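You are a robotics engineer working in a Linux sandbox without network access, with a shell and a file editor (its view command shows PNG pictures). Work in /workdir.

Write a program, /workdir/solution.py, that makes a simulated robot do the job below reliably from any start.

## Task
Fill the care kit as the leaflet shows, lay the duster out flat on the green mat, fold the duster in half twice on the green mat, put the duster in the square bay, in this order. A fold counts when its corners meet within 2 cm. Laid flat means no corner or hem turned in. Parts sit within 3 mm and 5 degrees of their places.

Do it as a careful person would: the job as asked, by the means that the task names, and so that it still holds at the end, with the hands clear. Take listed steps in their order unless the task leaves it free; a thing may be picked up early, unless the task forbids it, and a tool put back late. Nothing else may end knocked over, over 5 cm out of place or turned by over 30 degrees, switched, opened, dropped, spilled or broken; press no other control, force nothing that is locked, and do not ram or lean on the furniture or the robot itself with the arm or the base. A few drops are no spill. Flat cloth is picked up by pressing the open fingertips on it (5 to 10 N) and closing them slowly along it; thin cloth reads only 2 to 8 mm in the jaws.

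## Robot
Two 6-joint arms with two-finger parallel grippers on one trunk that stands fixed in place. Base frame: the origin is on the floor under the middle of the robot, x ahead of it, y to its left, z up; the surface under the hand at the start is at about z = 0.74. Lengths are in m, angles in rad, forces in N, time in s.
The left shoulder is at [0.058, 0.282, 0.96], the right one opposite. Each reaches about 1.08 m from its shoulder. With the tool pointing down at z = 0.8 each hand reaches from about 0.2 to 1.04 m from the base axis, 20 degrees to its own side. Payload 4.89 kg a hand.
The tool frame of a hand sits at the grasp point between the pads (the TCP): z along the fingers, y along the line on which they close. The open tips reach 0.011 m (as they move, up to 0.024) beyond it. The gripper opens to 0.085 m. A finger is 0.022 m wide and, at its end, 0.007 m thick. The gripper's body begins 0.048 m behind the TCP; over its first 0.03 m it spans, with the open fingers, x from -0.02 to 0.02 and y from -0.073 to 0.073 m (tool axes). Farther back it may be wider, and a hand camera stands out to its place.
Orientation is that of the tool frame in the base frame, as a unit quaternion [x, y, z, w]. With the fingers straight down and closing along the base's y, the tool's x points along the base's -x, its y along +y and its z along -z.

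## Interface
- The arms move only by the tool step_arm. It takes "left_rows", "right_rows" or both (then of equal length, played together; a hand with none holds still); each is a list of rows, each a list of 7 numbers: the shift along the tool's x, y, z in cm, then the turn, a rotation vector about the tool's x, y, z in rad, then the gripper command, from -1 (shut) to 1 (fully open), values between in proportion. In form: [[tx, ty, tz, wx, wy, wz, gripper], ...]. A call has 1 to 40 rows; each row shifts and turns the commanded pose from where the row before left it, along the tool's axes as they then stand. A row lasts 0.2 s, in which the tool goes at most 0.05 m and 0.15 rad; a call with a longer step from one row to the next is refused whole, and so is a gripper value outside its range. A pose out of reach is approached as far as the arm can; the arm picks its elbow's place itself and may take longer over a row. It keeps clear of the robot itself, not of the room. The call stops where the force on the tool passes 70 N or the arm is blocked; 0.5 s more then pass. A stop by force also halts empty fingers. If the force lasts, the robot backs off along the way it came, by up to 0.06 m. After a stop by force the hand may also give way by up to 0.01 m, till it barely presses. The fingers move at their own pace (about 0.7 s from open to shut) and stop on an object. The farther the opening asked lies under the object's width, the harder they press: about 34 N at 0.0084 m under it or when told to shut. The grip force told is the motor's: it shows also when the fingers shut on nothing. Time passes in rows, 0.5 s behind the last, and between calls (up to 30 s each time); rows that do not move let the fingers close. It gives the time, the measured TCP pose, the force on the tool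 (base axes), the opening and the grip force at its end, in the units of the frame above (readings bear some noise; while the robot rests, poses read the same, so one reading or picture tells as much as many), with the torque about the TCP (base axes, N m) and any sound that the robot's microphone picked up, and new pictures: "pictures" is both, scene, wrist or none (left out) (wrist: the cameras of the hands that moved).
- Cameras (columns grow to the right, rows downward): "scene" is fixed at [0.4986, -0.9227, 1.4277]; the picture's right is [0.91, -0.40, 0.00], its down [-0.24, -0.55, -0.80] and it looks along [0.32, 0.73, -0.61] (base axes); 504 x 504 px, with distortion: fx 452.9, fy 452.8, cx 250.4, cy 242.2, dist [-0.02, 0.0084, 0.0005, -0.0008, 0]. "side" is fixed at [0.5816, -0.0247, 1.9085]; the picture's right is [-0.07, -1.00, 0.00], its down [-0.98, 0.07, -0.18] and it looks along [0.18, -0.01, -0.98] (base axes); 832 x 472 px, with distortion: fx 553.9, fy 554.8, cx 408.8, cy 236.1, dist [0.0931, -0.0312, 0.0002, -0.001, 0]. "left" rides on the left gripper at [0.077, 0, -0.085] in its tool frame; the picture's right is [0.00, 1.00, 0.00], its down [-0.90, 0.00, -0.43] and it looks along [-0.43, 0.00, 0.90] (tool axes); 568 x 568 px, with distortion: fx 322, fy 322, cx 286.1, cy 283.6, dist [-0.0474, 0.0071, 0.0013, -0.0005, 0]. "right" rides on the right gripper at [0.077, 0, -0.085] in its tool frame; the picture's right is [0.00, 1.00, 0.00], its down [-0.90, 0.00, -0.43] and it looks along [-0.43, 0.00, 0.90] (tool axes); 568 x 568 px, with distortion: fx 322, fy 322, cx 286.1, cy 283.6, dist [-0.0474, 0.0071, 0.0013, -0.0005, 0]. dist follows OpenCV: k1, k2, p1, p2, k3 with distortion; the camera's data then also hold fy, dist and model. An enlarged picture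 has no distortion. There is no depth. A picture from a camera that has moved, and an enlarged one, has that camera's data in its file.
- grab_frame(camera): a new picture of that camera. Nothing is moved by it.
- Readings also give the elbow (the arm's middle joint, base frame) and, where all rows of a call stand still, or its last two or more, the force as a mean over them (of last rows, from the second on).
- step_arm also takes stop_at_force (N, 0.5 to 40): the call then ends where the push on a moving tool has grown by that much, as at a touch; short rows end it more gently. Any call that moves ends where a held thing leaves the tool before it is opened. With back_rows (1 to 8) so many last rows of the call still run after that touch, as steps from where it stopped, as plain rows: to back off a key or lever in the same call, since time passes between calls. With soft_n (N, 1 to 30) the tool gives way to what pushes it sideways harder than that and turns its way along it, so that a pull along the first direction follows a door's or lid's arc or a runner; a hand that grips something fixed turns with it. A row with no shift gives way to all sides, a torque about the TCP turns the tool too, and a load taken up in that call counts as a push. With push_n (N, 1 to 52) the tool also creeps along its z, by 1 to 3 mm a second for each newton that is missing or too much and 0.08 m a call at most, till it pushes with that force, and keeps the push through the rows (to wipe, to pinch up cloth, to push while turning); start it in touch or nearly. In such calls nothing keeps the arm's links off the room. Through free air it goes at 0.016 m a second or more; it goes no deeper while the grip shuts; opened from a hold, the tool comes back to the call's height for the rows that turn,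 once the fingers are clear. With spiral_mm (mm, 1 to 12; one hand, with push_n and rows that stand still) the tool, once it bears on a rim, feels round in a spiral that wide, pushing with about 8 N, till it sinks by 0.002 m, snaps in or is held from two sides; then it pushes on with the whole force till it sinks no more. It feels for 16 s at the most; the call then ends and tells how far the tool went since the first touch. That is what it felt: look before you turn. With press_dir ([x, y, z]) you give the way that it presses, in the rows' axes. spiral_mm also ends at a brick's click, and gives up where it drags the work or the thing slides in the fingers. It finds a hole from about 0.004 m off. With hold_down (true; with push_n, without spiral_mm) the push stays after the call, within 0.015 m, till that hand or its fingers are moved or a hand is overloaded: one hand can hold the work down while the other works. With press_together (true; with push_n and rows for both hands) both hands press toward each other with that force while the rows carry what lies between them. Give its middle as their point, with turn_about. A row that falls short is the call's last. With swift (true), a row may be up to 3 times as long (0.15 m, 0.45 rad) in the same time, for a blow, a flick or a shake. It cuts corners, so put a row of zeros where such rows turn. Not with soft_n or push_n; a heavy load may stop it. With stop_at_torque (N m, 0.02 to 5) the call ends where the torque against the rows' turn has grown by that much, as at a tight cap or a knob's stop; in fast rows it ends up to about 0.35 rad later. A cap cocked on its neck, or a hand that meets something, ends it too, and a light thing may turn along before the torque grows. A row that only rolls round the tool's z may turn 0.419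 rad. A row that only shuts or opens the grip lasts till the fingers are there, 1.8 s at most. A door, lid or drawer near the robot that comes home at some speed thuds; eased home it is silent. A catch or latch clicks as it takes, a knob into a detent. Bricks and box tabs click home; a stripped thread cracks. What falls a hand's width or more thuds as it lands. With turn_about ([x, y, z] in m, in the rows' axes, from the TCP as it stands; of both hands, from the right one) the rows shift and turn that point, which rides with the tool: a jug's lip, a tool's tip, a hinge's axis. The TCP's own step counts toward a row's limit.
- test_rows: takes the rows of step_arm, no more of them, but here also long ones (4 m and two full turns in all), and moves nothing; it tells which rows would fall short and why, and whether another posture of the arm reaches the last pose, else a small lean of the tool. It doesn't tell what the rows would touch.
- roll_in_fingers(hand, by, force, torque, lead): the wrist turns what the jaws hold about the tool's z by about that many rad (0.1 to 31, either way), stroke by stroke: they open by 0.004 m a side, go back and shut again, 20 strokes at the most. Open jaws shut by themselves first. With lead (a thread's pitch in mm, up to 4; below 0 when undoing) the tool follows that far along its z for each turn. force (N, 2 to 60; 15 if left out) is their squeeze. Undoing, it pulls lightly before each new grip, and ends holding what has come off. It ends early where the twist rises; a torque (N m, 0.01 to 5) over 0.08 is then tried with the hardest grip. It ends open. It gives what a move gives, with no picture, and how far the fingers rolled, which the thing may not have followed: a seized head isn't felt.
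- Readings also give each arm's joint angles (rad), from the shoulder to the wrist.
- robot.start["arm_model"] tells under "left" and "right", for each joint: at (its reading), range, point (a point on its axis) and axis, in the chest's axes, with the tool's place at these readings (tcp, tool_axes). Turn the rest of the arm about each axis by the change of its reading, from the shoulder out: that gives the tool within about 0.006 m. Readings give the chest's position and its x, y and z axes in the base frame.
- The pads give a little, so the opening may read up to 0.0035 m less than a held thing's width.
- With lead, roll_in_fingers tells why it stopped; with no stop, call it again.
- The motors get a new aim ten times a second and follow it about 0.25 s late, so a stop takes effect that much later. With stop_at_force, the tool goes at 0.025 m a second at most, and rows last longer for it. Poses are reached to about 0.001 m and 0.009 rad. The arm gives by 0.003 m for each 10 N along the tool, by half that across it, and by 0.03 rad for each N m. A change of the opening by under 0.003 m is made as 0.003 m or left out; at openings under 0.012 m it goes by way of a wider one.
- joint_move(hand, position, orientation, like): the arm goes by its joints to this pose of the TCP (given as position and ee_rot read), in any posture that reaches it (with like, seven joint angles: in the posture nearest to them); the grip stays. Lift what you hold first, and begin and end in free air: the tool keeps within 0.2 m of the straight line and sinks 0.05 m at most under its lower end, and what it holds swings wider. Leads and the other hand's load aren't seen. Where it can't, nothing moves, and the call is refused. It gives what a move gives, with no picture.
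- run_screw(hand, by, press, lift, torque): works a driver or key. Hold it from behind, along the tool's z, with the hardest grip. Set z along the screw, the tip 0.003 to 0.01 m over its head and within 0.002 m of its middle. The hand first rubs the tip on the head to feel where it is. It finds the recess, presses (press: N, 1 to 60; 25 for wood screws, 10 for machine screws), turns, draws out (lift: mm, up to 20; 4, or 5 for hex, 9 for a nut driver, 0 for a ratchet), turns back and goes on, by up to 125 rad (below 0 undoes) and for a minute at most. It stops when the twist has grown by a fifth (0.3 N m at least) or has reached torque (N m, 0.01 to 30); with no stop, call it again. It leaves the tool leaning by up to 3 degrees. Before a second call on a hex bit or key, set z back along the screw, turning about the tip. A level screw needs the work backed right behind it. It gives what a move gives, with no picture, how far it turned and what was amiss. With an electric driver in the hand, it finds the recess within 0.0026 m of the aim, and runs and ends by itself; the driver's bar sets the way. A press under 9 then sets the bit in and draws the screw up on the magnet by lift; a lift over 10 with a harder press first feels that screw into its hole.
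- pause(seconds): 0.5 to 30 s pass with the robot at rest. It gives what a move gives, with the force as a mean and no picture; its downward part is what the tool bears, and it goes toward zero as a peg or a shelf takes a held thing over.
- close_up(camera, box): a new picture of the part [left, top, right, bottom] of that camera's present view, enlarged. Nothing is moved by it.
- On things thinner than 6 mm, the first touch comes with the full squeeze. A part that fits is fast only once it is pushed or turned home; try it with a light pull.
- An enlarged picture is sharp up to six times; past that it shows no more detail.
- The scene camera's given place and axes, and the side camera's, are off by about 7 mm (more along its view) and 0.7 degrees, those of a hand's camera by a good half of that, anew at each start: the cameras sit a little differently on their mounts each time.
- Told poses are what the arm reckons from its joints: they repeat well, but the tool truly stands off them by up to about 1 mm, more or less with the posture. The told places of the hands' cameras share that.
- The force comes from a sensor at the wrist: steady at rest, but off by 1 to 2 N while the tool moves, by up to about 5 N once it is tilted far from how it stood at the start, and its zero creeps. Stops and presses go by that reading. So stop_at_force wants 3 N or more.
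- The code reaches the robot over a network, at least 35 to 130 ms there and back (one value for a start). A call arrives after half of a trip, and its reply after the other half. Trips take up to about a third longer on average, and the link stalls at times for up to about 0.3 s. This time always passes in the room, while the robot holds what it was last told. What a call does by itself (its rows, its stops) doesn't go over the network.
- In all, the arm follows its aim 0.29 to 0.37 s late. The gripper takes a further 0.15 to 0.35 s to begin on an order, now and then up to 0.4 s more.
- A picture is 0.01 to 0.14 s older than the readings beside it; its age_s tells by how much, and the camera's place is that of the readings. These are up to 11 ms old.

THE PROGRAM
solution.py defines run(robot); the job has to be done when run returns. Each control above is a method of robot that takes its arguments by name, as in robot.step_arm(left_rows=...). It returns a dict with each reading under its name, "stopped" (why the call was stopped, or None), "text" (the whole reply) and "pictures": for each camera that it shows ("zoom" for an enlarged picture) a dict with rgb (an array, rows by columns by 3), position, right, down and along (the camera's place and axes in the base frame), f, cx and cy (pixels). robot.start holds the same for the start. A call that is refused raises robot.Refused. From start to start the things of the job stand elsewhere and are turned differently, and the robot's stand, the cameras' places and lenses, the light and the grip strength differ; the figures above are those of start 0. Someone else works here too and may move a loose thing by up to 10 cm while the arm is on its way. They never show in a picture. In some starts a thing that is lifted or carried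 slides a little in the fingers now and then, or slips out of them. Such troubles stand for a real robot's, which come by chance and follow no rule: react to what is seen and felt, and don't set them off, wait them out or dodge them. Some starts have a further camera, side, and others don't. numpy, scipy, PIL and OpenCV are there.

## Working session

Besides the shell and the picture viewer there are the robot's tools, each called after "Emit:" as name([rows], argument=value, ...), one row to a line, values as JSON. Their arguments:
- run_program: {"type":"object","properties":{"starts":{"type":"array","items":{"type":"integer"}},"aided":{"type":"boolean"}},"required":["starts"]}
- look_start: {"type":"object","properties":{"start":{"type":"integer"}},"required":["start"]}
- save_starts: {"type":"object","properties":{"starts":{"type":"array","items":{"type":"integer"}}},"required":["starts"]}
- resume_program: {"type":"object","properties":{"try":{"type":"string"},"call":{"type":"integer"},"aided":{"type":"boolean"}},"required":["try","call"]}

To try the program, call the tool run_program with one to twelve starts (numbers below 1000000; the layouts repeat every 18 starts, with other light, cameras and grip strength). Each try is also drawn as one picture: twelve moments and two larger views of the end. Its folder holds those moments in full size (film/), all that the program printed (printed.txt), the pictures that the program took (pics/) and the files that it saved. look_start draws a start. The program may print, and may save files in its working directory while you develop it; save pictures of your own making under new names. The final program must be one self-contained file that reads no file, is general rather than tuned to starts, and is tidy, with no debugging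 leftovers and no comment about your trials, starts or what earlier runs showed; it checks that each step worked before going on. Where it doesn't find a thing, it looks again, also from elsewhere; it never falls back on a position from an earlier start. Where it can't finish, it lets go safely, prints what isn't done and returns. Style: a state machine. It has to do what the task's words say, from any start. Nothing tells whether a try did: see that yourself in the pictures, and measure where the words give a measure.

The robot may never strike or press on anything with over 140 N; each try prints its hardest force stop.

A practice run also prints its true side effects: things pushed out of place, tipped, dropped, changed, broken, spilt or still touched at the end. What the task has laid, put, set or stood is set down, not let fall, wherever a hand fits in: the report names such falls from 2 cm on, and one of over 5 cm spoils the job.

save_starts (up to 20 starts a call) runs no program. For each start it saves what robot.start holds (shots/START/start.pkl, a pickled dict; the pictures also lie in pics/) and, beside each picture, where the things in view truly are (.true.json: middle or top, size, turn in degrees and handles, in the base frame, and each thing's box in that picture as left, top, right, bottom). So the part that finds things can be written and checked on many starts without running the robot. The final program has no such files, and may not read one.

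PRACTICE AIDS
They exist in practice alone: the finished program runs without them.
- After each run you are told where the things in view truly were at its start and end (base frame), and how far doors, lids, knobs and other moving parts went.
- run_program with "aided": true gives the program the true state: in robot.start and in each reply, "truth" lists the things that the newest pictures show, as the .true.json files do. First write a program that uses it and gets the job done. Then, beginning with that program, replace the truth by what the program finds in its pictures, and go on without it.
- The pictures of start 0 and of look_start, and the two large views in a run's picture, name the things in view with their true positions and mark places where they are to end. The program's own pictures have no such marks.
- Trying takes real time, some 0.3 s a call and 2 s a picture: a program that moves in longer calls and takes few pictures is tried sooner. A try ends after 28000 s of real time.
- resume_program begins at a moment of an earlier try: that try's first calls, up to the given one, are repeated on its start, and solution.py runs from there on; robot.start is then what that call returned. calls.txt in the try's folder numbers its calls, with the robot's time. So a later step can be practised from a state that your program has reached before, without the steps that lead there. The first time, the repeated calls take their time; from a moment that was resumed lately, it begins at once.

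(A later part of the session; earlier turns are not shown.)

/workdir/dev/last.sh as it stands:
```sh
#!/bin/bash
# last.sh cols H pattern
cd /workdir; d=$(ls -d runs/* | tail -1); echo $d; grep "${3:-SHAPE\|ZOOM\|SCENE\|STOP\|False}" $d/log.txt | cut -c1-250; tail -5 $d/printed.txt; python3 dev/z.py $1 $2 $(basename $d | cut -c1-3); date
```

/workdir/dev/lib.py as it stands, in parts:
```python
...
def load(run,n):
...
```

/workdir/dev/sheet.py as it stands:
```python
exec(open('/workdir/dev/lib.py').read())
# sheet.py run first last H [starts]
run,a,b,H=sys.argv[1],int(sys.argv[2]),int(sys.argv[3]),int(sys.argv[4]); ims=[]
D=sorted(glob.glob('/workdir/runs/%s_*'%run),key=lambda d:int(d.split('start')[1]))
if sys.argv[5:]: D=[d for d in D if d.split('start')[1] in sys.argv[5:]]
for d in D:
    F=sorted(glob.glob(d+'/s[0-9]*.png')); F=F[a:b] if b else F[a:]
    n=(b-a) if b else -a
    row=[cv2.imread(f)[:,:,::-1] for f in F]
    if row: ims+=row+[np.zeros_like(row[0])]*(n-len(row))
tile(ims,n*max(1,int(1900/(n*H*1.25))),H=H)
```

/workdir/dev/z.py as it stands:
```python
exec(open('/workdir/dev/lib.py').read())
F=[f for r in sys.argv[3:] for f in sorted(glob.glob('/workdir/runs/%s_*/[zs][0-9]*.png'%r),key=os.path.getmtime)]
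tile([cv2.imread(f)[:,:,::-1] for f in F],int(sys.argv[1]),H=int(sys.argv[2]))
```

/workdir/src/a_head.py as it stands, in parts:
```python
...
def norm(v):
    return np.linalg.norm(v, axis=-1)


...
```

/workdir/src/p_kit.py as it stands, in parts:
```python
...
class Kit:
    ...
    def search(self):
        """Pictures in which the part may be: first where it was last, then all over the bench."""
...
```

```bash
cd /workdir; dev/last.sh 4 420 'SHAPE\|STOP\|False\|TEXT\|SCENE\|edge_land\|TURN'
```

```text
runs/039_start41
   #2 t=415/31 edge_land  l[0.5349, 0.0314, 0.918] F[-2.3, -1.0, 1.3] w4.1 r[0.5347, -0.0827, 0.9143] F[-0.1, -0.5, 0.7] w4.3 
   #3 t=419/47 carry<go<edge_land  l[0.6559, 0.032, 0.7779] F[-0.8, -1.5, 2.2] w4.1 r[0.6566, -0.0817, 0.7772] F[0.3, 0.0, -0.2] w4.1 
SCENE mid [[0.566, -0.114, 0.699], [0.556, -0.102, 0.698], [0.549, -0.106, 0.702], [0.567, -0.113, 0.697]]
   #6 t=421/57 carry<go<edge_land  l[0.7203, 0.0317, 0.7781] F[-0.8, -1.6, 1.6] w4.1 r[0.7171, -0.0833, 0.7769] F[-0.5, 0.0, -0.5] w4.1 
   TEXT right hand out of reach, approached as far as the arm can: row 5 (row 5: joint 3 at its end (1 is at the shoulder); short by 0.005 m and 0.0 rad)
carry({left:(((0.73,0.02218),0.02,(-0.8,0)),((0.75,0.02218),0.014,(-0.8,0))),right:(((0.73,-0.08218),0.02,(-0.8,0)),((0.75,-0.08218),0.014,(-0.8,0)))}) -> False
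SCENE end [[0.595, -0.114, 0.743], [0.589, -0.102, 0.744], [0.586, -0.105, 0.75], [0.594, -0.114, 0.741]]
TURN [array([-0.66, -0.39, -0.64]), array([-0.72,  0.  , -0.7 ])]
   TEXT right hand out of reach, approached as far as the arm can: row 1 (row 1: joint 3 at its end (1 is at the shoulder); short by 0.005 m and 0.0 rad)
   TEXT right hand out of reach, approached as far as the arm can: row 2 (row 2: joint 3 at its end (1 is at the shoulder); short by 0.033 m and 0.0 rad)
   TEXT right hand out of reach, approached as far as the arm can: row 1 (row 1: joint 3 at its end (1 is at the shoulder); short by 0.011 m and 0.0 rad)
   TEXT right hand out of reach, approached as far as the arm can: row 1 (row 1: joint 3 at its end (1 is at the shoulder); short by 0.022 m and 0.0 rad)
SHAPE 0  area 0.236 open 0.26 top 0.762 box [0.6546, -0.0328, -0.0594] [153.0, 153.0] flaw 37 cuts [13, 1] D [13, 15, 2, 8, 14, 13] corners [[0.594, -0.114, 0.743], [0.589, -0.102, 0.744], [0.587, -0.105, 0.751], [0.594, -0.114, 0.741]]
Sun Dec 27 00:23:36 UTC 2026
```

View /workdir/dev/m.png

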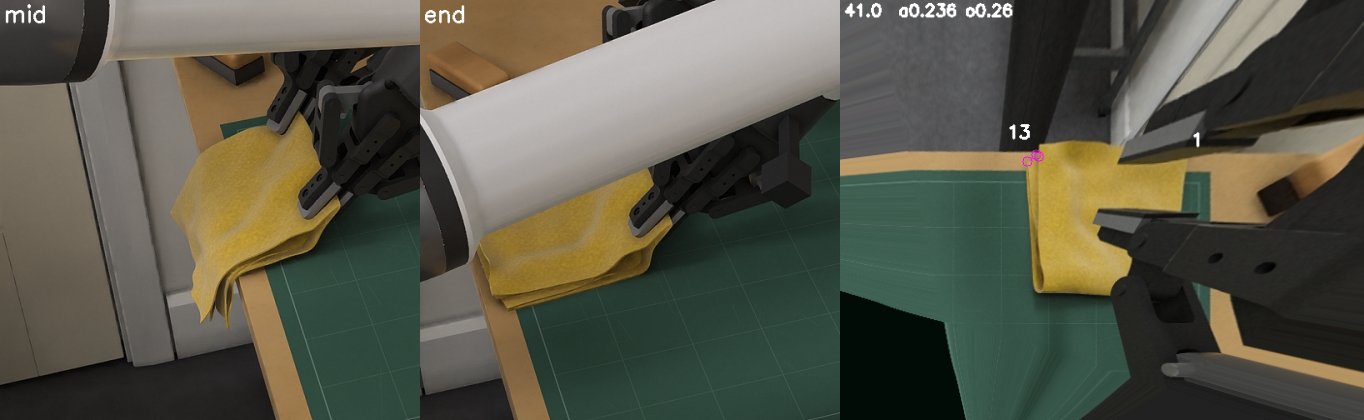

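```bash
cd /workdir; python3 dev/sheet.py 037 0 10 150 48 58 59; for s in 48 59; do grep "^pinch\|^carry\|TEXT\|STOP\|^SHAPE\|^finish" runs/037_start$s/log.txt | grep -B4 "finish.*False" | grep -v "^SHAPE\|^--\|changed by as much" | cut -c1-260 | head -24; done
```

```text
   TEXT right hand out of reach, approached as far as the arm can: row 25 (row 25: joint 6 at its end (1 is at the shoulder); short by 0.009 m and 0.105 rad)
pinch({left:([0.6166, -0.1595],[-0.1092, 0.994],0.036,0.95),right:([0.8588, -0.175],[-0.7832, 0.6218],0.04,0)}) -> False
   TEXT right hand out of reach, approached as far as the arm can: row 1 (row 1: joint 6 at its end (1 is at the shoulder); short by 0.014 m and 0.122 rad)
finish(hem,(left,right),False) -> survey
   TEXT right hand out of reach, approached as far as the arm can: row 25 (row 25: joint 6 at its end (1 is at the shoulder); short by 0.012 m and 0.157 rad)
pinch({left:([0.5978, -0.1523],[0.0158, 0.9999],0.041,0.95),right:([0.8512, -0.174],[-0.8178, 0.5755],0.045,0)}) -> False
   TEXT right hand out of reach, approached as far as the arm can: row 1 (row 1: joint 6 at its end (1 is at the shoulder); short by 0.014 m and 0.14 rad)
finish(hem,(left,right),False) -> survey
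   TEXT left hand out of reach, approached as far as the arm can: row 26 (row 26: joint 6 at its end (1 is at the shoulder); short by 0.005 m and 0.052 rad)
pinch({left:([0.9327, 0.1602],[-0.2316, -0.9728],0.04,0),right:([0.8046, -0.0521],[0.8891, -0.4578],0.036,0.95)}) -> False
   TEXT left hand out of reach, approached as far as the arm can: row 1 (row 1: joint 6 at its end (1 is at the shoulder); short by 0.009 m and 0.035 rad)
   TEXT left hand out of reach, approached as far as the arm can: row 5 (row 5: joint 6 at its end (1 is at the shoulder); short by 0.005 m and 0.035 rad)
finish(hem,(left,right),False) -> survey
   TEXT left hand out of reach, approached as far as the arm can: row 26 (row 26: joint 6 at its end (1 is at the shoulder); short by 0.005 m and 0.052 rad)
pinch({left:([0.9333, 0.1543],[-0.244, -0.9698],0.045,0),right:([0.8072, -0.0531],[0.8839, -0.4678],0.041,0.95)}) -> False
   TEXT left hand out of reach, approached as far as the arm can: row 1 (row 1: joint 6 at its end (1 is at the shoulder); short by 0.009 m and 0.035 rad)
   TEXT left hand out of reach, approached as far as the arm can: row 5 (row 5: joint 6 at its end (1 is at the shoulder); short by 0.005 m and 0.035 rad)
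finish(hem,(left,right),False) -> survey
   TEXT left hand out of reach, approached as far as the arm can: row 26 (row 26: joint 6 at its end (1 is at the shoulder); short by 0.005 m and 0.052 rad)
pinch({left:([0.9318, 0.1495],[-0.2481, -0.9687],0.05,0),right:([0.808, -0.056],[0.8839, -0.4677],0.046,0.95)}) -> False
   TEXT left hand out of reach, approached as far as the arm can: row 1 (row 1: joint 6 at its end (1 is at the shoulder); short by 0.009 m and 0.035 rad)
   TEXT left hand out of reach, approached as far as the arm can: row 5 (row 5: joint 6 at its end (1 is at the shoulder); short by 0.005 m and 0.035 rad)
finish(hem,(left,right),False) -> survey
   TEXT left hand out of reach, approached as far as the arm can: row 24 (row 24: joint 6 at its end (1 is at the shoulder); short by 0.004 m and 0.035 rad)
   TEXT left hand out of reach, approached as far as the arm can: row 25 (row 25: joint 6 at its end (1 is at the shoulder); short by 0.006 m and 0.07 rad)
pinch({left:([0.9102, 0.1591],[-0.1381, -0.9904],0.04,0),right:([0.7878, -0.0302],[0.7826, -0.6225],0.036,0.95)}) -> False
   TEXT left hand out of reach, approached as far as the arm can: row 2 (row 2: joint 6 at its end (1 is at the shoulder); short by 0.009 m and 0.035 rad)
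   TEXT left hand out of reach, approached as far as the arm can: row 8 (row 8: joint 6 at its end (1 is at the shoulder); short by 0.005 m and 0.035 rad)
finish(hem,(left,right),False) -> survey
   TEXT left hand out of reach, approached as far as the arm can: row 26 (row 26: joint 6 at its end (1 is at the shoulder); short by 0.009 m and 0.14 rad)
pinch({left:([0.8347, 0.0877],[-0.8122, -0.5834],0.04,0),right:([0.6132, 0.0408],[0.6727, -0.7399],0.036,0.95)}) -> False
   TEXT left hand out of reach, approached as far as the arm can: row 1 (row 1: joint 6 at its end (1 is at the shoulder); short by 0.016 m and 0.14 rad)
   TEXT left hand out of reach, approached as far as the arm can: row 2 (row 2: joint 6 at its end (1 is at the shoulder); short by 0.005 m and 0.052 rad)
finish(hem,(left,right),False) -> survey
   TEXT left hand out of reach, approached as far as the arm can: row 26 (row 26: joint 6 at its end (1 is at the shoulder); short by 0.01 m and 0.14 rad)
pinch({left:([0.8307, 0.0848],[-0.821, -0.571],0.045,0),right:([0.6152, 0.0409],[0.6791, -0.734],0.041,0.95)}) -> False
   TEXT left hand out of reach, approached as far as the arm can: row 1 (row 1: joint 6 at its end (1 is at the shoulder); short by 0.016 m and 0.14 rad)
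   TEXT left hand out of reach, approached as far as the arm can: row 2 (row 2: joint 6 at its end (1 is at the shoulder); short by 0.005 m and 0.052 rad)
finish(hem,(left,right),False) -> survey
   TEXT left hand out of reach, approached as far as the arm can: row 26 (row 26: joint 6 at its end (1 is at the shoulder); short by 0.009 m and 0.122 rad)
pinch({left:([0.8255, 0.0812],[-0.8148, -0.5797],0.05,0),right:([0.6174, 0.0377],[0.7181, -0.6959],0.046,0.95)}) -> False
   TEXT left hand out of reach, approached as far as the arm can: row 1 (row 1: joint 6 at its end (1 is at the shoulder); short by 0.016 m and 0.14 rad)
   TEXT left hand out of reach, approached as far as the arm can: row 2 (row 2: joint 6 at its end (1 is at the shoulder); short by 0.005 m and 0.052 rad)
finish(hem,(left,right),False) -> survey
```

View /workdir/dev/m.png

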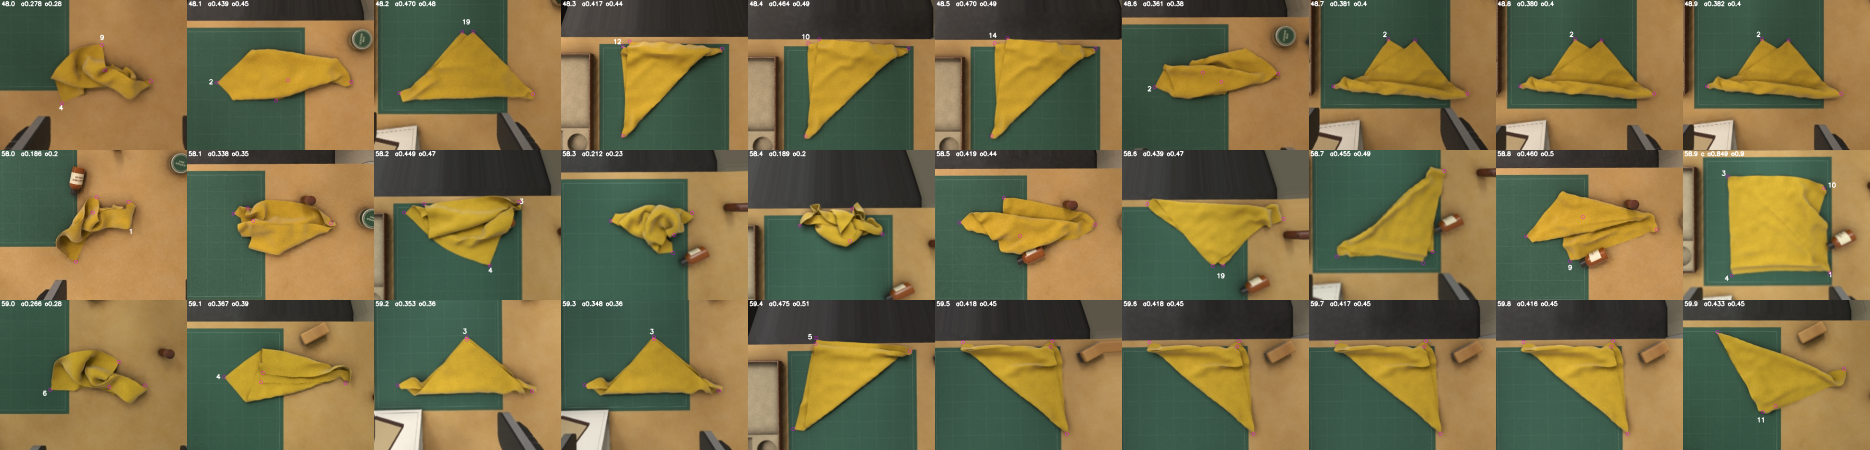

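```bash
cd /workdir; python3 - <<'E'
import pickle,glob,numpy as np
s=pickle.load(open(sorted(glob.glob('shots/*/start.pkl'))[0],'rb'))
for h in ('left','right'):
    m=s['arm_model'][h]
    print(h, m if not isinstance(m,dict) else list(m.keys()))
    for j in (m['joints'] if isinstance(m,dict) and 'joints' in m else []): print('  ',j)
    print(m.get('tcp'),m.get('tool_axes'))
print([k for k in s.keys()])
E
grep -h "TEXT" runs/03[17]_*/log.txt | sed 's/row[s]* [0-9, and]*//g; s/short by.*//' | sort | uniq -c | sort -rn | head; grep -B3 -A3 "joint 6" runs/037_start48/log.txt | head -24 | cut -c1-250
```

```text
left ['at', 'range', 'point', 'axis', 'slides', 'tcp', 'tool_axes']
[0.524, 0.2784, 0.1214] [[-1.0, 0.0007, -0.0001], [0.0007, 1.0, 0.0], [0.0001, 0.0, -1.0]]
right ['at', 'range', 'point', 'axis', 'slides', 'tcp', 'tool_axes']
[0.6328, -0.1743, 0.0698] [[-1.0, 0.0, 0.0004], [0.0, 1.0, 0.0011], [-0.0004, 0.0011, -1.0]]
['stopped', 'text', 'clock', 'left_position', 'left_ee_rot', 'left_wrist_force', 'left_ft_torque', 'left_gripper_width', 'left_grasp_force', 'left_joint angles', 'left_elbow', 'right_position', 'right_ee_rot', 'right_wrist_force', 'right_ft_torque', 'right_gripper_width', 'right_grasp_force', 'right_joint angles', 'right_elbow', 'chest position', 'chest axes', 'pictures', 'arm_model']
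     27    TEXT left hand out of reach, approached as far as the arm can: (: joint 6 at its end (1 is at the shoulder); 
     15    TEXT left hand out of reach, approached as far as the arm can: (: the arm would meet the other arm; 
     14    TEXT stopped in (left hand): the arm was blocked (forearm on something outside); the commanded pose is now the measured one
     12    TEXT right hand out of reach, approached as far as the arm can: (: the arm would meet the other arm; 
     10    TEXT right hand out of reach, approached as far as the arm can: (: joint 6 at its end (1 is at the shoulder); 
      3    TEXT stopped in (left hand): the arm was blocked; the commanded pose is now the measured one
survey() -> lay_by_hem
   #67 t=176/508 rest<pinch<lay_by_hem  l[0.6202, 0.339, 0.9801] F[0.3, 0.1, -0.4] w35.7 r[0.6187, -0.4601, 0.9811] F[-0.3, 1.0, 0.3] w85.3 
   #68 t=181/514 hover<pinch<lay_by_hem  l[0.6164, -0.0602, 0.8948] F[0.3, 0.4, 0.2] w35.7 r[0.8044, -0.2384, 0.8976] F[-0.2, 0.9, 0.3] w39.9 
   TEXT right hand out of reach, approached as far as the arm can: row 25 (row 25: joint 6 at its end (1 is at the shoulder); short by 0.009 m and 0.105 rad)
pinch({left:([0.6166, -0.1595],[-0.1092, 0.994],0.036,0.95),right:([0.8588, -0.175],[-0.7832, 0.6218],0.04,0)}) -> False
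   #69 t=183/517 let_go<finish<lay_by_hem  l[0.6165, -0.0603, 0.8803] F[0.9, 0.4, 0.0] w0.0 r[0.804, -0.2371, 0.8968] F[0.1, -0.1, 0.7] w0.0 
   TEXT right hand out of reach, approached as far as the arm can: row 1 (row 1: joint 6 at its end (1 is at the shoulder); short by 0.014 m and 0.122 rad)
   #70 t=190/530 let_go<finish<lay_by_hem {'stop_at_force': 3} l[0.6169, -0.0604, 0.7764] F[0.5, 0.4, -0.4] w0.0 r[0.7998, -0.2004, 0.8373] F[-0.8, 0.3, -0.1] w0.0 STOP stopped in row 33 (left hand): the force on the tool changed by as much as was as
   #71 t=192/534 let_go<finish<lay_by_hem  l[0.6169, -0.0604, 0.7764] F[0.7, 0.1, -0.3] w35.9 r[0.7998, -0.2004, 0.8373] F[-0.2, 0.3, 0.8] w35.9 
   #72 t=194/539 let_go<finish<lay_by_hem  l[0.6164, -0.06, 0.847] F[0.6, 0.1, -0.3] w35.9 r[0.7995, -0.2004, 0.9073] F[-0.3, 0.0, -0.2] w35.9 
--
survey() -> lay_by_hem
   #76 t=206/558 rest<pinch<lay_by_hem  l[0.6204, 0.3396, 0.9794] F[0.4, 0.2, -0.2] w35.9 r[0.6196, -0.4612, 0.9799] F[-0.1, -0.1, 0.2] w85.3 
   #77 t=212/563 hover<pinch<lay_by_hem  l[0.601, -0.0539, 0.8954] F[0.1, 0.5, -0.3] w40.7 r[0.7987, -0.2398, 0.8976] F[0.0, -0.4, -0.2] w45.1 
   TEXT right hand out of reach, approached as far as the arm can: row 25 (row 25: joint 6 at its end (1 is at the shoulder); short by 0.012 m and 0.157 rad)
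pinch({left:([0.5978, -0.1523],[0.0158, 0.9999],0.041,0.95),right:([0.8512, -0.174],[-0.8178, 0.5755],0.045,0)}) -> False
   #78 t=214/564 let_go<finish<lay_by_hem  l[0.6009, -0.0541, 0.8809] F[0.6, 0.4, 0.0] w0.0 r[0.7983, -0.2391, 0.8969] F[0.2, 0.0, 0.0] w0.0 
   TEXT right hand out of reach, approached as far as the arm can: row 1 (row 1: joint 6 at its end (1 is at the shoulder); short by 0.014 m and 0.14 rad)
   #79 t=221/579 let_go<finish<lay_by_hem {'stop_at_force': 3} l[0.601, -0.0542, 0.7693] F[0.6, 0.0, 0.4] w0.0 r[0.7941, -0.2075, 0.8488] F[0.0, 0.2, 1.0] w0.0 
   #80 t=223/584 let_go<finish<lay_by_hem  l[0.6007, -0.054, 0.769] F[0.2, 0.0, 0.5] w35.9 r[0.794, -0.2075, 0.8489] F[0.1, 0.6, 0.7] w35.9 
   #81 t=225/589 let_go<finish<lay_by_hem  l[0.6008, -0.0539, 0.8388] F[0.6, 0.6, -0.2] w35.9 r[0.7944, -0.2075, 0.9188] F[-0.4, 0.3, -0.1] w35.9 
--
survey() -> lay_by_hem
   #118 t=326/887 rest<pinch<lay_by_hem  l[0.6203, 0.3385, 0.9807] F[0.6, -0.7, 0.2] w84.8 r[0.6209, -0.4613, 0.98] F[-0.6, 0.8, -0.1] w85.3 
```

```bash
cd /workdir; python3 - <<'E'
import pickle,glob,numpy as np
s=pickle.load(open(sorted(glob.glob('shots/*/start.pkl'))[0],'rb'))
for h in ('left','right'):
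    m=s['arm_model'][h]
    for k in ('at','range','point','axis','slides'): print(h,k,m[k])
E
grep -h -B2 "forearm on something\|would meet" runs/03[17]_*/log.txt | grep -v "^--" | cut -c1-230 | head -40; grep -l "forearm on something" runs/03[17]_*/log.txt;  grep -l "would meet" runs/03[17]_*/log.txt
```

```text
left at [0.01641, -0.04939, 0.0, 1.7764, 1.72718, 1.5708, 0.01571]
left range [[-2.96706, 2.96706], [-1.65806, 1.95477], [0.0, 0.0], [0.03491, 2.86234], [-1.15192, 4.76475], [-2.96706, 2.96706], [-3.05433, 3.05433]]
left point [[0.06, 0.42, 0.0], [0.0577, 0.282, 0.0], [0.0577, 0.282, 0.0], [0.0389, 0.4133, 0.4245], [0.4261, 0.407, 0.3635], [0.424, 0.28, 0.3635], [0.524, 0.2784, 0.2635]]
left axis [[0.0, 0.0, -1.0], [0.0164, 0.9999, 0.0], [0.0, 0.0, 0.0], [0.0164, 0.9999, 0.0], [-0.0164, -0.9999, 0.0], [0.9999, -0.0164, 0.0001], [-0.0001, 0.0, 1.0]]
left slides [False, False, False, False, False, False, False]
right at [0.18815, 0.30578, 0.0, 1.5057, 1.8113, 1.56957, 0.18815]
right range [[-2.96706, 2.96706], [-1.65806, 1.95477], [0.0, 0.0], [0.03491, 2.86234], [-1.15192, 4.76475], [-2.96706, 2.96706], [-3.05433, 3.05433]]
right point [[0.06, -0.42, 0.0], [0.0342, -0.2844, 0.0], [0.0342, -0.2844, 0.0], [0.1844, -0.3892, 0.4053], [0.5584, -0.318, 0.3118], [0.5346, -0.1933, 0.3118], [0.6328, -0.1744, 0.2118]]
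right axis [[0.0, 0.0, 1.0], [-0.187, 0.9824, 0.0], [0.0, 0.0, 0.0], [-0.187, 0.9824, 0.0], [0.187, -0.9824, 0.0], [-0.9824, -0.187, 0.0002], [-0.0004, 0.0011, -1.0]]
right slides [False, False, False, False, False, False, False]
   #16 pic left tin[0.717, 0.124, 0.753] brush[0.655, 0.313, 0.756] bottle[0.783, 0.352, 0.779] slicker[0.623, 0.407, 0.771] tray[0.78, -0.42, 0.751]
   #17 t=37/46 find_part<fp  l[0.7162, 0.124, 0.7806] F[-0.1, 0.1, 0.1] w53.5 
   #18 t=42/53 find_part<fp  l[0.6183, 0.4869, 0.8725] F[-0.1, -0.1, -0.7] w53.5 STOP stopped in row 17 (left hand): the arm was blocked (forearm on something outside); the com
   #16 pic left tin[0.648, 0.208, 0.753] brush[0.775, 0.412, 0.756] bottle[0.661, 0.297, 0.779] slicker[0.644, 0.377, 0.771] tray[0.78, -0.32, 0.751]
   #17 t=39/44 find_part<fp  l[0.6478, 0.2073, 0.7801] F[0.4, 0.2, -0.2] w54.0 
   #18 t=44/53 find_part<fp  l[0.6335, 0.5998, 0.8044] F[0.3, -0.3, -0.7] w84.8 STOP stopped in row 19 (left hand): the arm was blocked (forearm on something outside); the com
   #16 pic left tin[0.65, 0.256, 0.753] brush[0.724, 0.436, 0.756] bottle[0.719, 0.243, 0.779] slicker[0.715, 0.308, 0.771] tray[0.78, -0.32, 0.751]
   #17 t=36/49 find_part<fp  l[0.7188, 0.2435, 0.78] F[0.2, 0.0, 0.6] w33.7 
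   #18 t=41/55 find_part<fp  l[0.6344, 0.6009, 0.8048] F[0.7, 0.1, 0.0] w85.1 STOP stopped in row 19 (left hand): the arm was blocked (forearm on something outside); the com
   #16 pic left tin[0.737, 0.375, 0.753] brush[0.655, 0.277, 0.756] bottle[0.735, 0.095, 0.779] slicker[0.689, 0.195, 0.771] tray[0.78, -0.42, 0.751]
   #17 t=37/46 find_part<fp  l[0.6547, 0.2776, 0.7807] F[0.5, 0.0, 0.1] w32.0 
   #18 t=40/50 find_part<fp  l[0.6217, 0.5001, 0.8746] F[-0.1, 0.3, -1.2] w32.0 STOP stopped in row 15 (left hand): the arm was blocked (forearm on something outside); the com
   #19 t=46/55 find_part<fp  l[0.7351, 0.095, 0.7809] F[-0.4, 0.3, 0.0] w33.6 
   #20 t=50/59 find_part<fp  l[0.6936, 0.4869, 0.8743] F[0.2, -0.4, -0.9] w33.6 STOP stopped in row 17 (left hand): the arm was blocked (forearm on something outside); the com
   #16 pic left tin[0.761, 0.271, 0.753] brush[0.619, 0.165, 0.756] bottle[0.717, 0.155, 0.779] slicker[0.801, 0.351, 0.771] tray[0.78, -0.42, 0.751]
   #17 t=37/45 find_part<fp  l[0.7611, 0.2715, 0.7803] F[-0.3, 0.2, 0.6] w53.6 
   #18 t=41/50 find_part<fp  l[0.6259, 0.4981, 0.8746] F[0.0, 0.5, -0.4] w53.6 STOP stopped in row 17 (left hand): the arm was blocked (forearm on something outside); the com
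   #19 t=46/56 find_part<fp  l[0.717, 0.1546, 0.7804] F[-0.3, -0.6, 0.5] w33.6 
   #20 t=50/64 find_part<fp  l[0.6919, 0.4888, 0.8755] F[-0.1, 0.0, -0.3] w33.6 STOP stopped in row 17 (left hand): the arm was blocked (forearm on something outside); the com
   #16 pic left tin[0.757, 0.08, 0.753] brush[0.734, 0.421, 0.756] bottle[0.712, 0.317, 0.779] slicker[0.654, 0.25, 0.771] tray[0.78, -0.32, 0.751]
   #17 t=37/57 find_part<fp  l[0.7566, 0.0807, 0.7793] F[-0.5, 0.1, 0.5] w53.5 
   #18 t=43/64 find_part<fp  l[0.6356, 0.5981, 0.8006] F[-0.7, 0.4, 0.3] w85.3 STOP stopped in row 21 (left hand): the arm was blocked (forearm on something outside); the com
   #16 pic left tin[0.599, 0.109, 0.753] brush[0.726, 0.311, 0.756] bottle[0.708, 0.154, 0.779] slicker[0.606, 0.276, 0.771] tray[0.78, -0.42, 0.751]
   #17 t=38/43 find_part<fp  l[0.5986, 0.1076, 0.7805] F[-0.3, -0.1, 0.4] w53.6 
   #18 t=43/51 find_part<fp  l[0.6136, 0.4883, 0.872] F[0.3, 0.2, -0.6] w53.6 STOP stopped in row 17 (left hand): the arm was blocked (forearm on something outside); the com
   #18 t=42/57 find_part<fp  l[0.6168, 0.4914, 0.8644] F[0.3, 0.3, -0.6] w53.6 STOP stopped in row 18 (left hand): the arm was blocked; the commanded pose is now the measured
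   #19 t=46/61 find_part<fp  l[0.7641, 0.2637, 0.7809] F[0.7, 0.3, 0.6] w31.9 
   #20 t=49/66 find_part<fp  l[0.6959, 0.4885, 0.8742] F[0.3, 0.0, -0.3] w31.9 STOP stopped in row 11 (left hand): the arm was blocked (forearm on something outside); the com
   #16 pic left tin[0.68, 0.097, 0.753] brush[0.765, 0.266, 0.756] bottle[0.664, 0.328, 0.779] slicker[0.706, 0.194, 0.771] tray[0.78, -0.42, 0.751]
   #17 t=37/47 find_part<fp  l[0.6783, 0.0976, 0.7804] F[0.5, 1.0, -0.1] w54.1 
   #18 t=41/53 find_part<fp  l[0.6238, 0.4956, 0.8721] F[0.2, 0.2, -0.9] w54.1 STOP stopped in row 17 (left hand): the arm was blocked (forearm on something outside); the com
   #19 t=46/59 find_part<fp  l[0.7657, 0.2676, 0.7799] F[1.5, 0.3, 0.4] w32.0 
   #20 t=50/67 find_part<fp  l[0.6963, 0.4889, 0.8752] F[0.7, 0.2, -0.9] w32.0 STOP stopped in row 18 (left hand): the arm was blocked (forearm on something outside); the com
   #21 t=56/73 find_part<fp  l[0.7069, 0.1934, 0.7809] F[0.0, 0.1, 0.0] w24.0 
   #22 t=60/80 find_part<fp  l[0.7586, 0.4923, 0.8738] F[0.4, -0.7, -0.1] w24.0 STOP stopped in row 17 (left hand): the arm was blocked (forearm on something outside); the com
   #16 pic left tin[0.638, 0.283, 0.753] brush[0.66, 0.391, 0.756] bottle[0.79, 0.308, 0.779] slicker[0.718, 0.26, 0.771] tray[0.78, -0.37, 0.751]
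   #17 t=37/62 find_part<fp  l[0.7905, 0.3079, 0.7792] F[0.6, 0.3, 0.2] w33.6 
   #18 t=43/73 find_part<fp  l[0.6348, 0.5534, 0.8125] F[0.5, 0.8, -0.4] w85.3 STOP stopped in row 19 (left hand): the arm was blocked (forearm on something outside); the com
   TEXT stopped in row 19 (left hand): the arm was blocked (forearm on something outside); the commanded pose is now the measured one
   #19 t=48/81 find_part<fp  l[0.7179, 0.26, 0.7795] F[0.8, 0.1, 0.2] w23.5 
runs/031_start36/log.txt
runs/031_start37/log.txt
runs/031_start38/log.txt
runs/031_start40/log.txt
runs/031_start41/log.txt
runs/031_start43/log.txt
runs/031_start44/log.txt
runs/031_start46/log.txt
runs/031_start47/log.txt
runs/037_start48/log.txt
runs/037_start49/log.txt
runs/037_start51/log.txt
runs/037_start52/log.txt
runs/037_start54/log.txt
runs/037_start55/log.txt
runs/037_start58/log.txt
runs/037_start59/log.txt
runs/037_start49/log.txt
runs/037_start50/log.txt
runs/037_start52/log.txt
runs/037_start54/log.txt
runs/037_start55/log.txt
runs/037_start56/log.txt
runs/037_start58/log.txt
runs/037_start59/log.txt
```

```bash
cd /workdir; python3 - <<'E'
import re,glob,ast,numpy as np
for d in sorted(glob.glob('runs/03[17]_*')):
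    prev=None
    for l in open(d+'/log.txt'):
        if not l.startswith('SHAPE'): continue
        K=np.array(ast.literal_eval(l.split('corners')[1].strip())); cuts=ast.literal_eval(re.search(r'cuts (\[.*?\])',l).group(1))
        pose=ast.literal_eval(re.search(r'box (\[.*?\])',l).group(1)); box=ast.literal_eval(re.search(r'\] (\[[\d., ]+\]) flaw',l).group(1))
        if l.split()[2]=='c' and min(box)>285 and len(K) and max(cuts)>7:
            c,s=np.cos(pose[2]),np.sin(pose[2]); loc=(K[:,:2]-pose[:2])@np.array([[c,-s],[s,c]])*1000
            short=np.array(box)/2-np.abs(loc); i=np.argmax(np.linalg.norm(short,axis=1))
            print(d[5:],l.split()[1],'over',prev,'corner',cuts,'worst short',np.round(short[i]),'z',round(1000*(K[i,2]-.741)),'open',re.search(r'open (\S+)',l).group(1))
        prev=cuts
E
grep -h -B1 "would meet" runs/037_*/log.txt | grep "#" | awk '{print $3}' | sort | uniq -c
```

```text
031_start36 5 over [13, 2, 2, 5] corner [11, 2, 1, 1] worst short [35. 16.] z 0 open 0.95
031_start36 6 over [20, 4, 1, 6] corner [17, 2, 2, 4] worst short [31. 27.] z 0 open 0.98
031_start36 8 over [20, 3, 1, 7] corner [21, 2, 3, 5] worst short [23. 22.] z 1 open 0.99
031_start36 11 over [1, 12, 2, 2] corner [1, 15, 3, 2] worst short [ 8. 21.] z 17 open 0.98
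031_start36 12 over [1, 6, 2, 3] corner [1, 13, 5, 3] worst short [ 5. 15.] z 17 open 0.98
031_start37 9 over [7, 1, 4, 20] corner [3, 3, 2, 19] worst short [10. 13.] z 0 open 0.93
031_start37 10 over [4, 2, 4, 12] corner [3, 4, 1, 12] worst short [-2. 12.] z 2 open 0.96
031_start40 7 over [3, 6, 2, 12] corner [3, 3, 3, 14] worst short [17.  6.] z 17 open 0.95
031_start40 8 over [3, 6, 2, 10] corner [3, 3, 2, 13] worst short [14.  3.] z 17 open 0.95
031_start40 12 over [2, 4, 17, 4] corner [1, 3, 15, 2] worst short [35. 24.] z 0 open 0.96
037_start51 5 over [1, 4, 13, 27] corner [1, 1, 14, 31] worst short [38.  3.] z 3 open 0.96
037_start51 6 over [1, 4, 5, 5] corner [1, 1, 10, 2] worst short [12.  7.] z 17 open 0.99
037_start51 8 over [3, 1, 11, 3] corner [1, 0, 16, 3] worst short [13. 18.] z 18 open 0.97
037_start51 9 over [2, 3, 5, 3] corner [1, 1, 11, 2] worst short [5. 9.] z 17 open 0.99
037_start51 11 over [3, 4, 12, 2] corner [2, 2, 12, 2] worst short [ 7. 10.] z 18 open 1.0
037_start51 12 over [3, 3, 5, 4] corner [2, 2, 12, 2] worst short [ 7. 10.] z 17 open 1.0
037_start56 4 over [4, 6, 4, 3] corner [8, 6, 3, 2] worst short [9. 2.] z 12 open 0.98
037_start57 5 over [3, 7, 1, 3] corner [2, 11, 3, 3] worst short [24. 19.] z 0 open 0.98
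037_start57 6 over [5, 11, 2, 3] corner [2, 10, 3, 2] worst short [25. 21.] z 0 open 0.95
037_start57 8 over [15, 3, 3, 1] corner [21, 2, 4, 2] worst short [27. 39.] z 2 open 0.97
037_start57 11 over [13, 2, 3, 3] corner [15, 1, 1, 2] worst short [20. 24.] z 25 open 0.98
037_start57 12 over [8, 2, 4, 4] corner [17, 2, 2, 1] worst short [17. 22.] z 23 open 0.97
037_start57 14 over [11, 1, 6, 4] corner [14, 2, 3, 2] worst short [20. 21.] z 16 open 0.98
037_start57 15 over [5, 2, 5, 4] corner [9, 2, 4, 2] worst short [8. 7.] z 18 open 0.98
037_start58 11 over [3, 1, 12, 1] corner [1, 3, 9, 0] worst short [ 8. 12.] z 0 open 0.98
      3 hover<pinch<pack
      9 let_go<pack
      8 rest<make_room<look<look_at
      3 rest<make_room<pinch
      4 rest<pack
```

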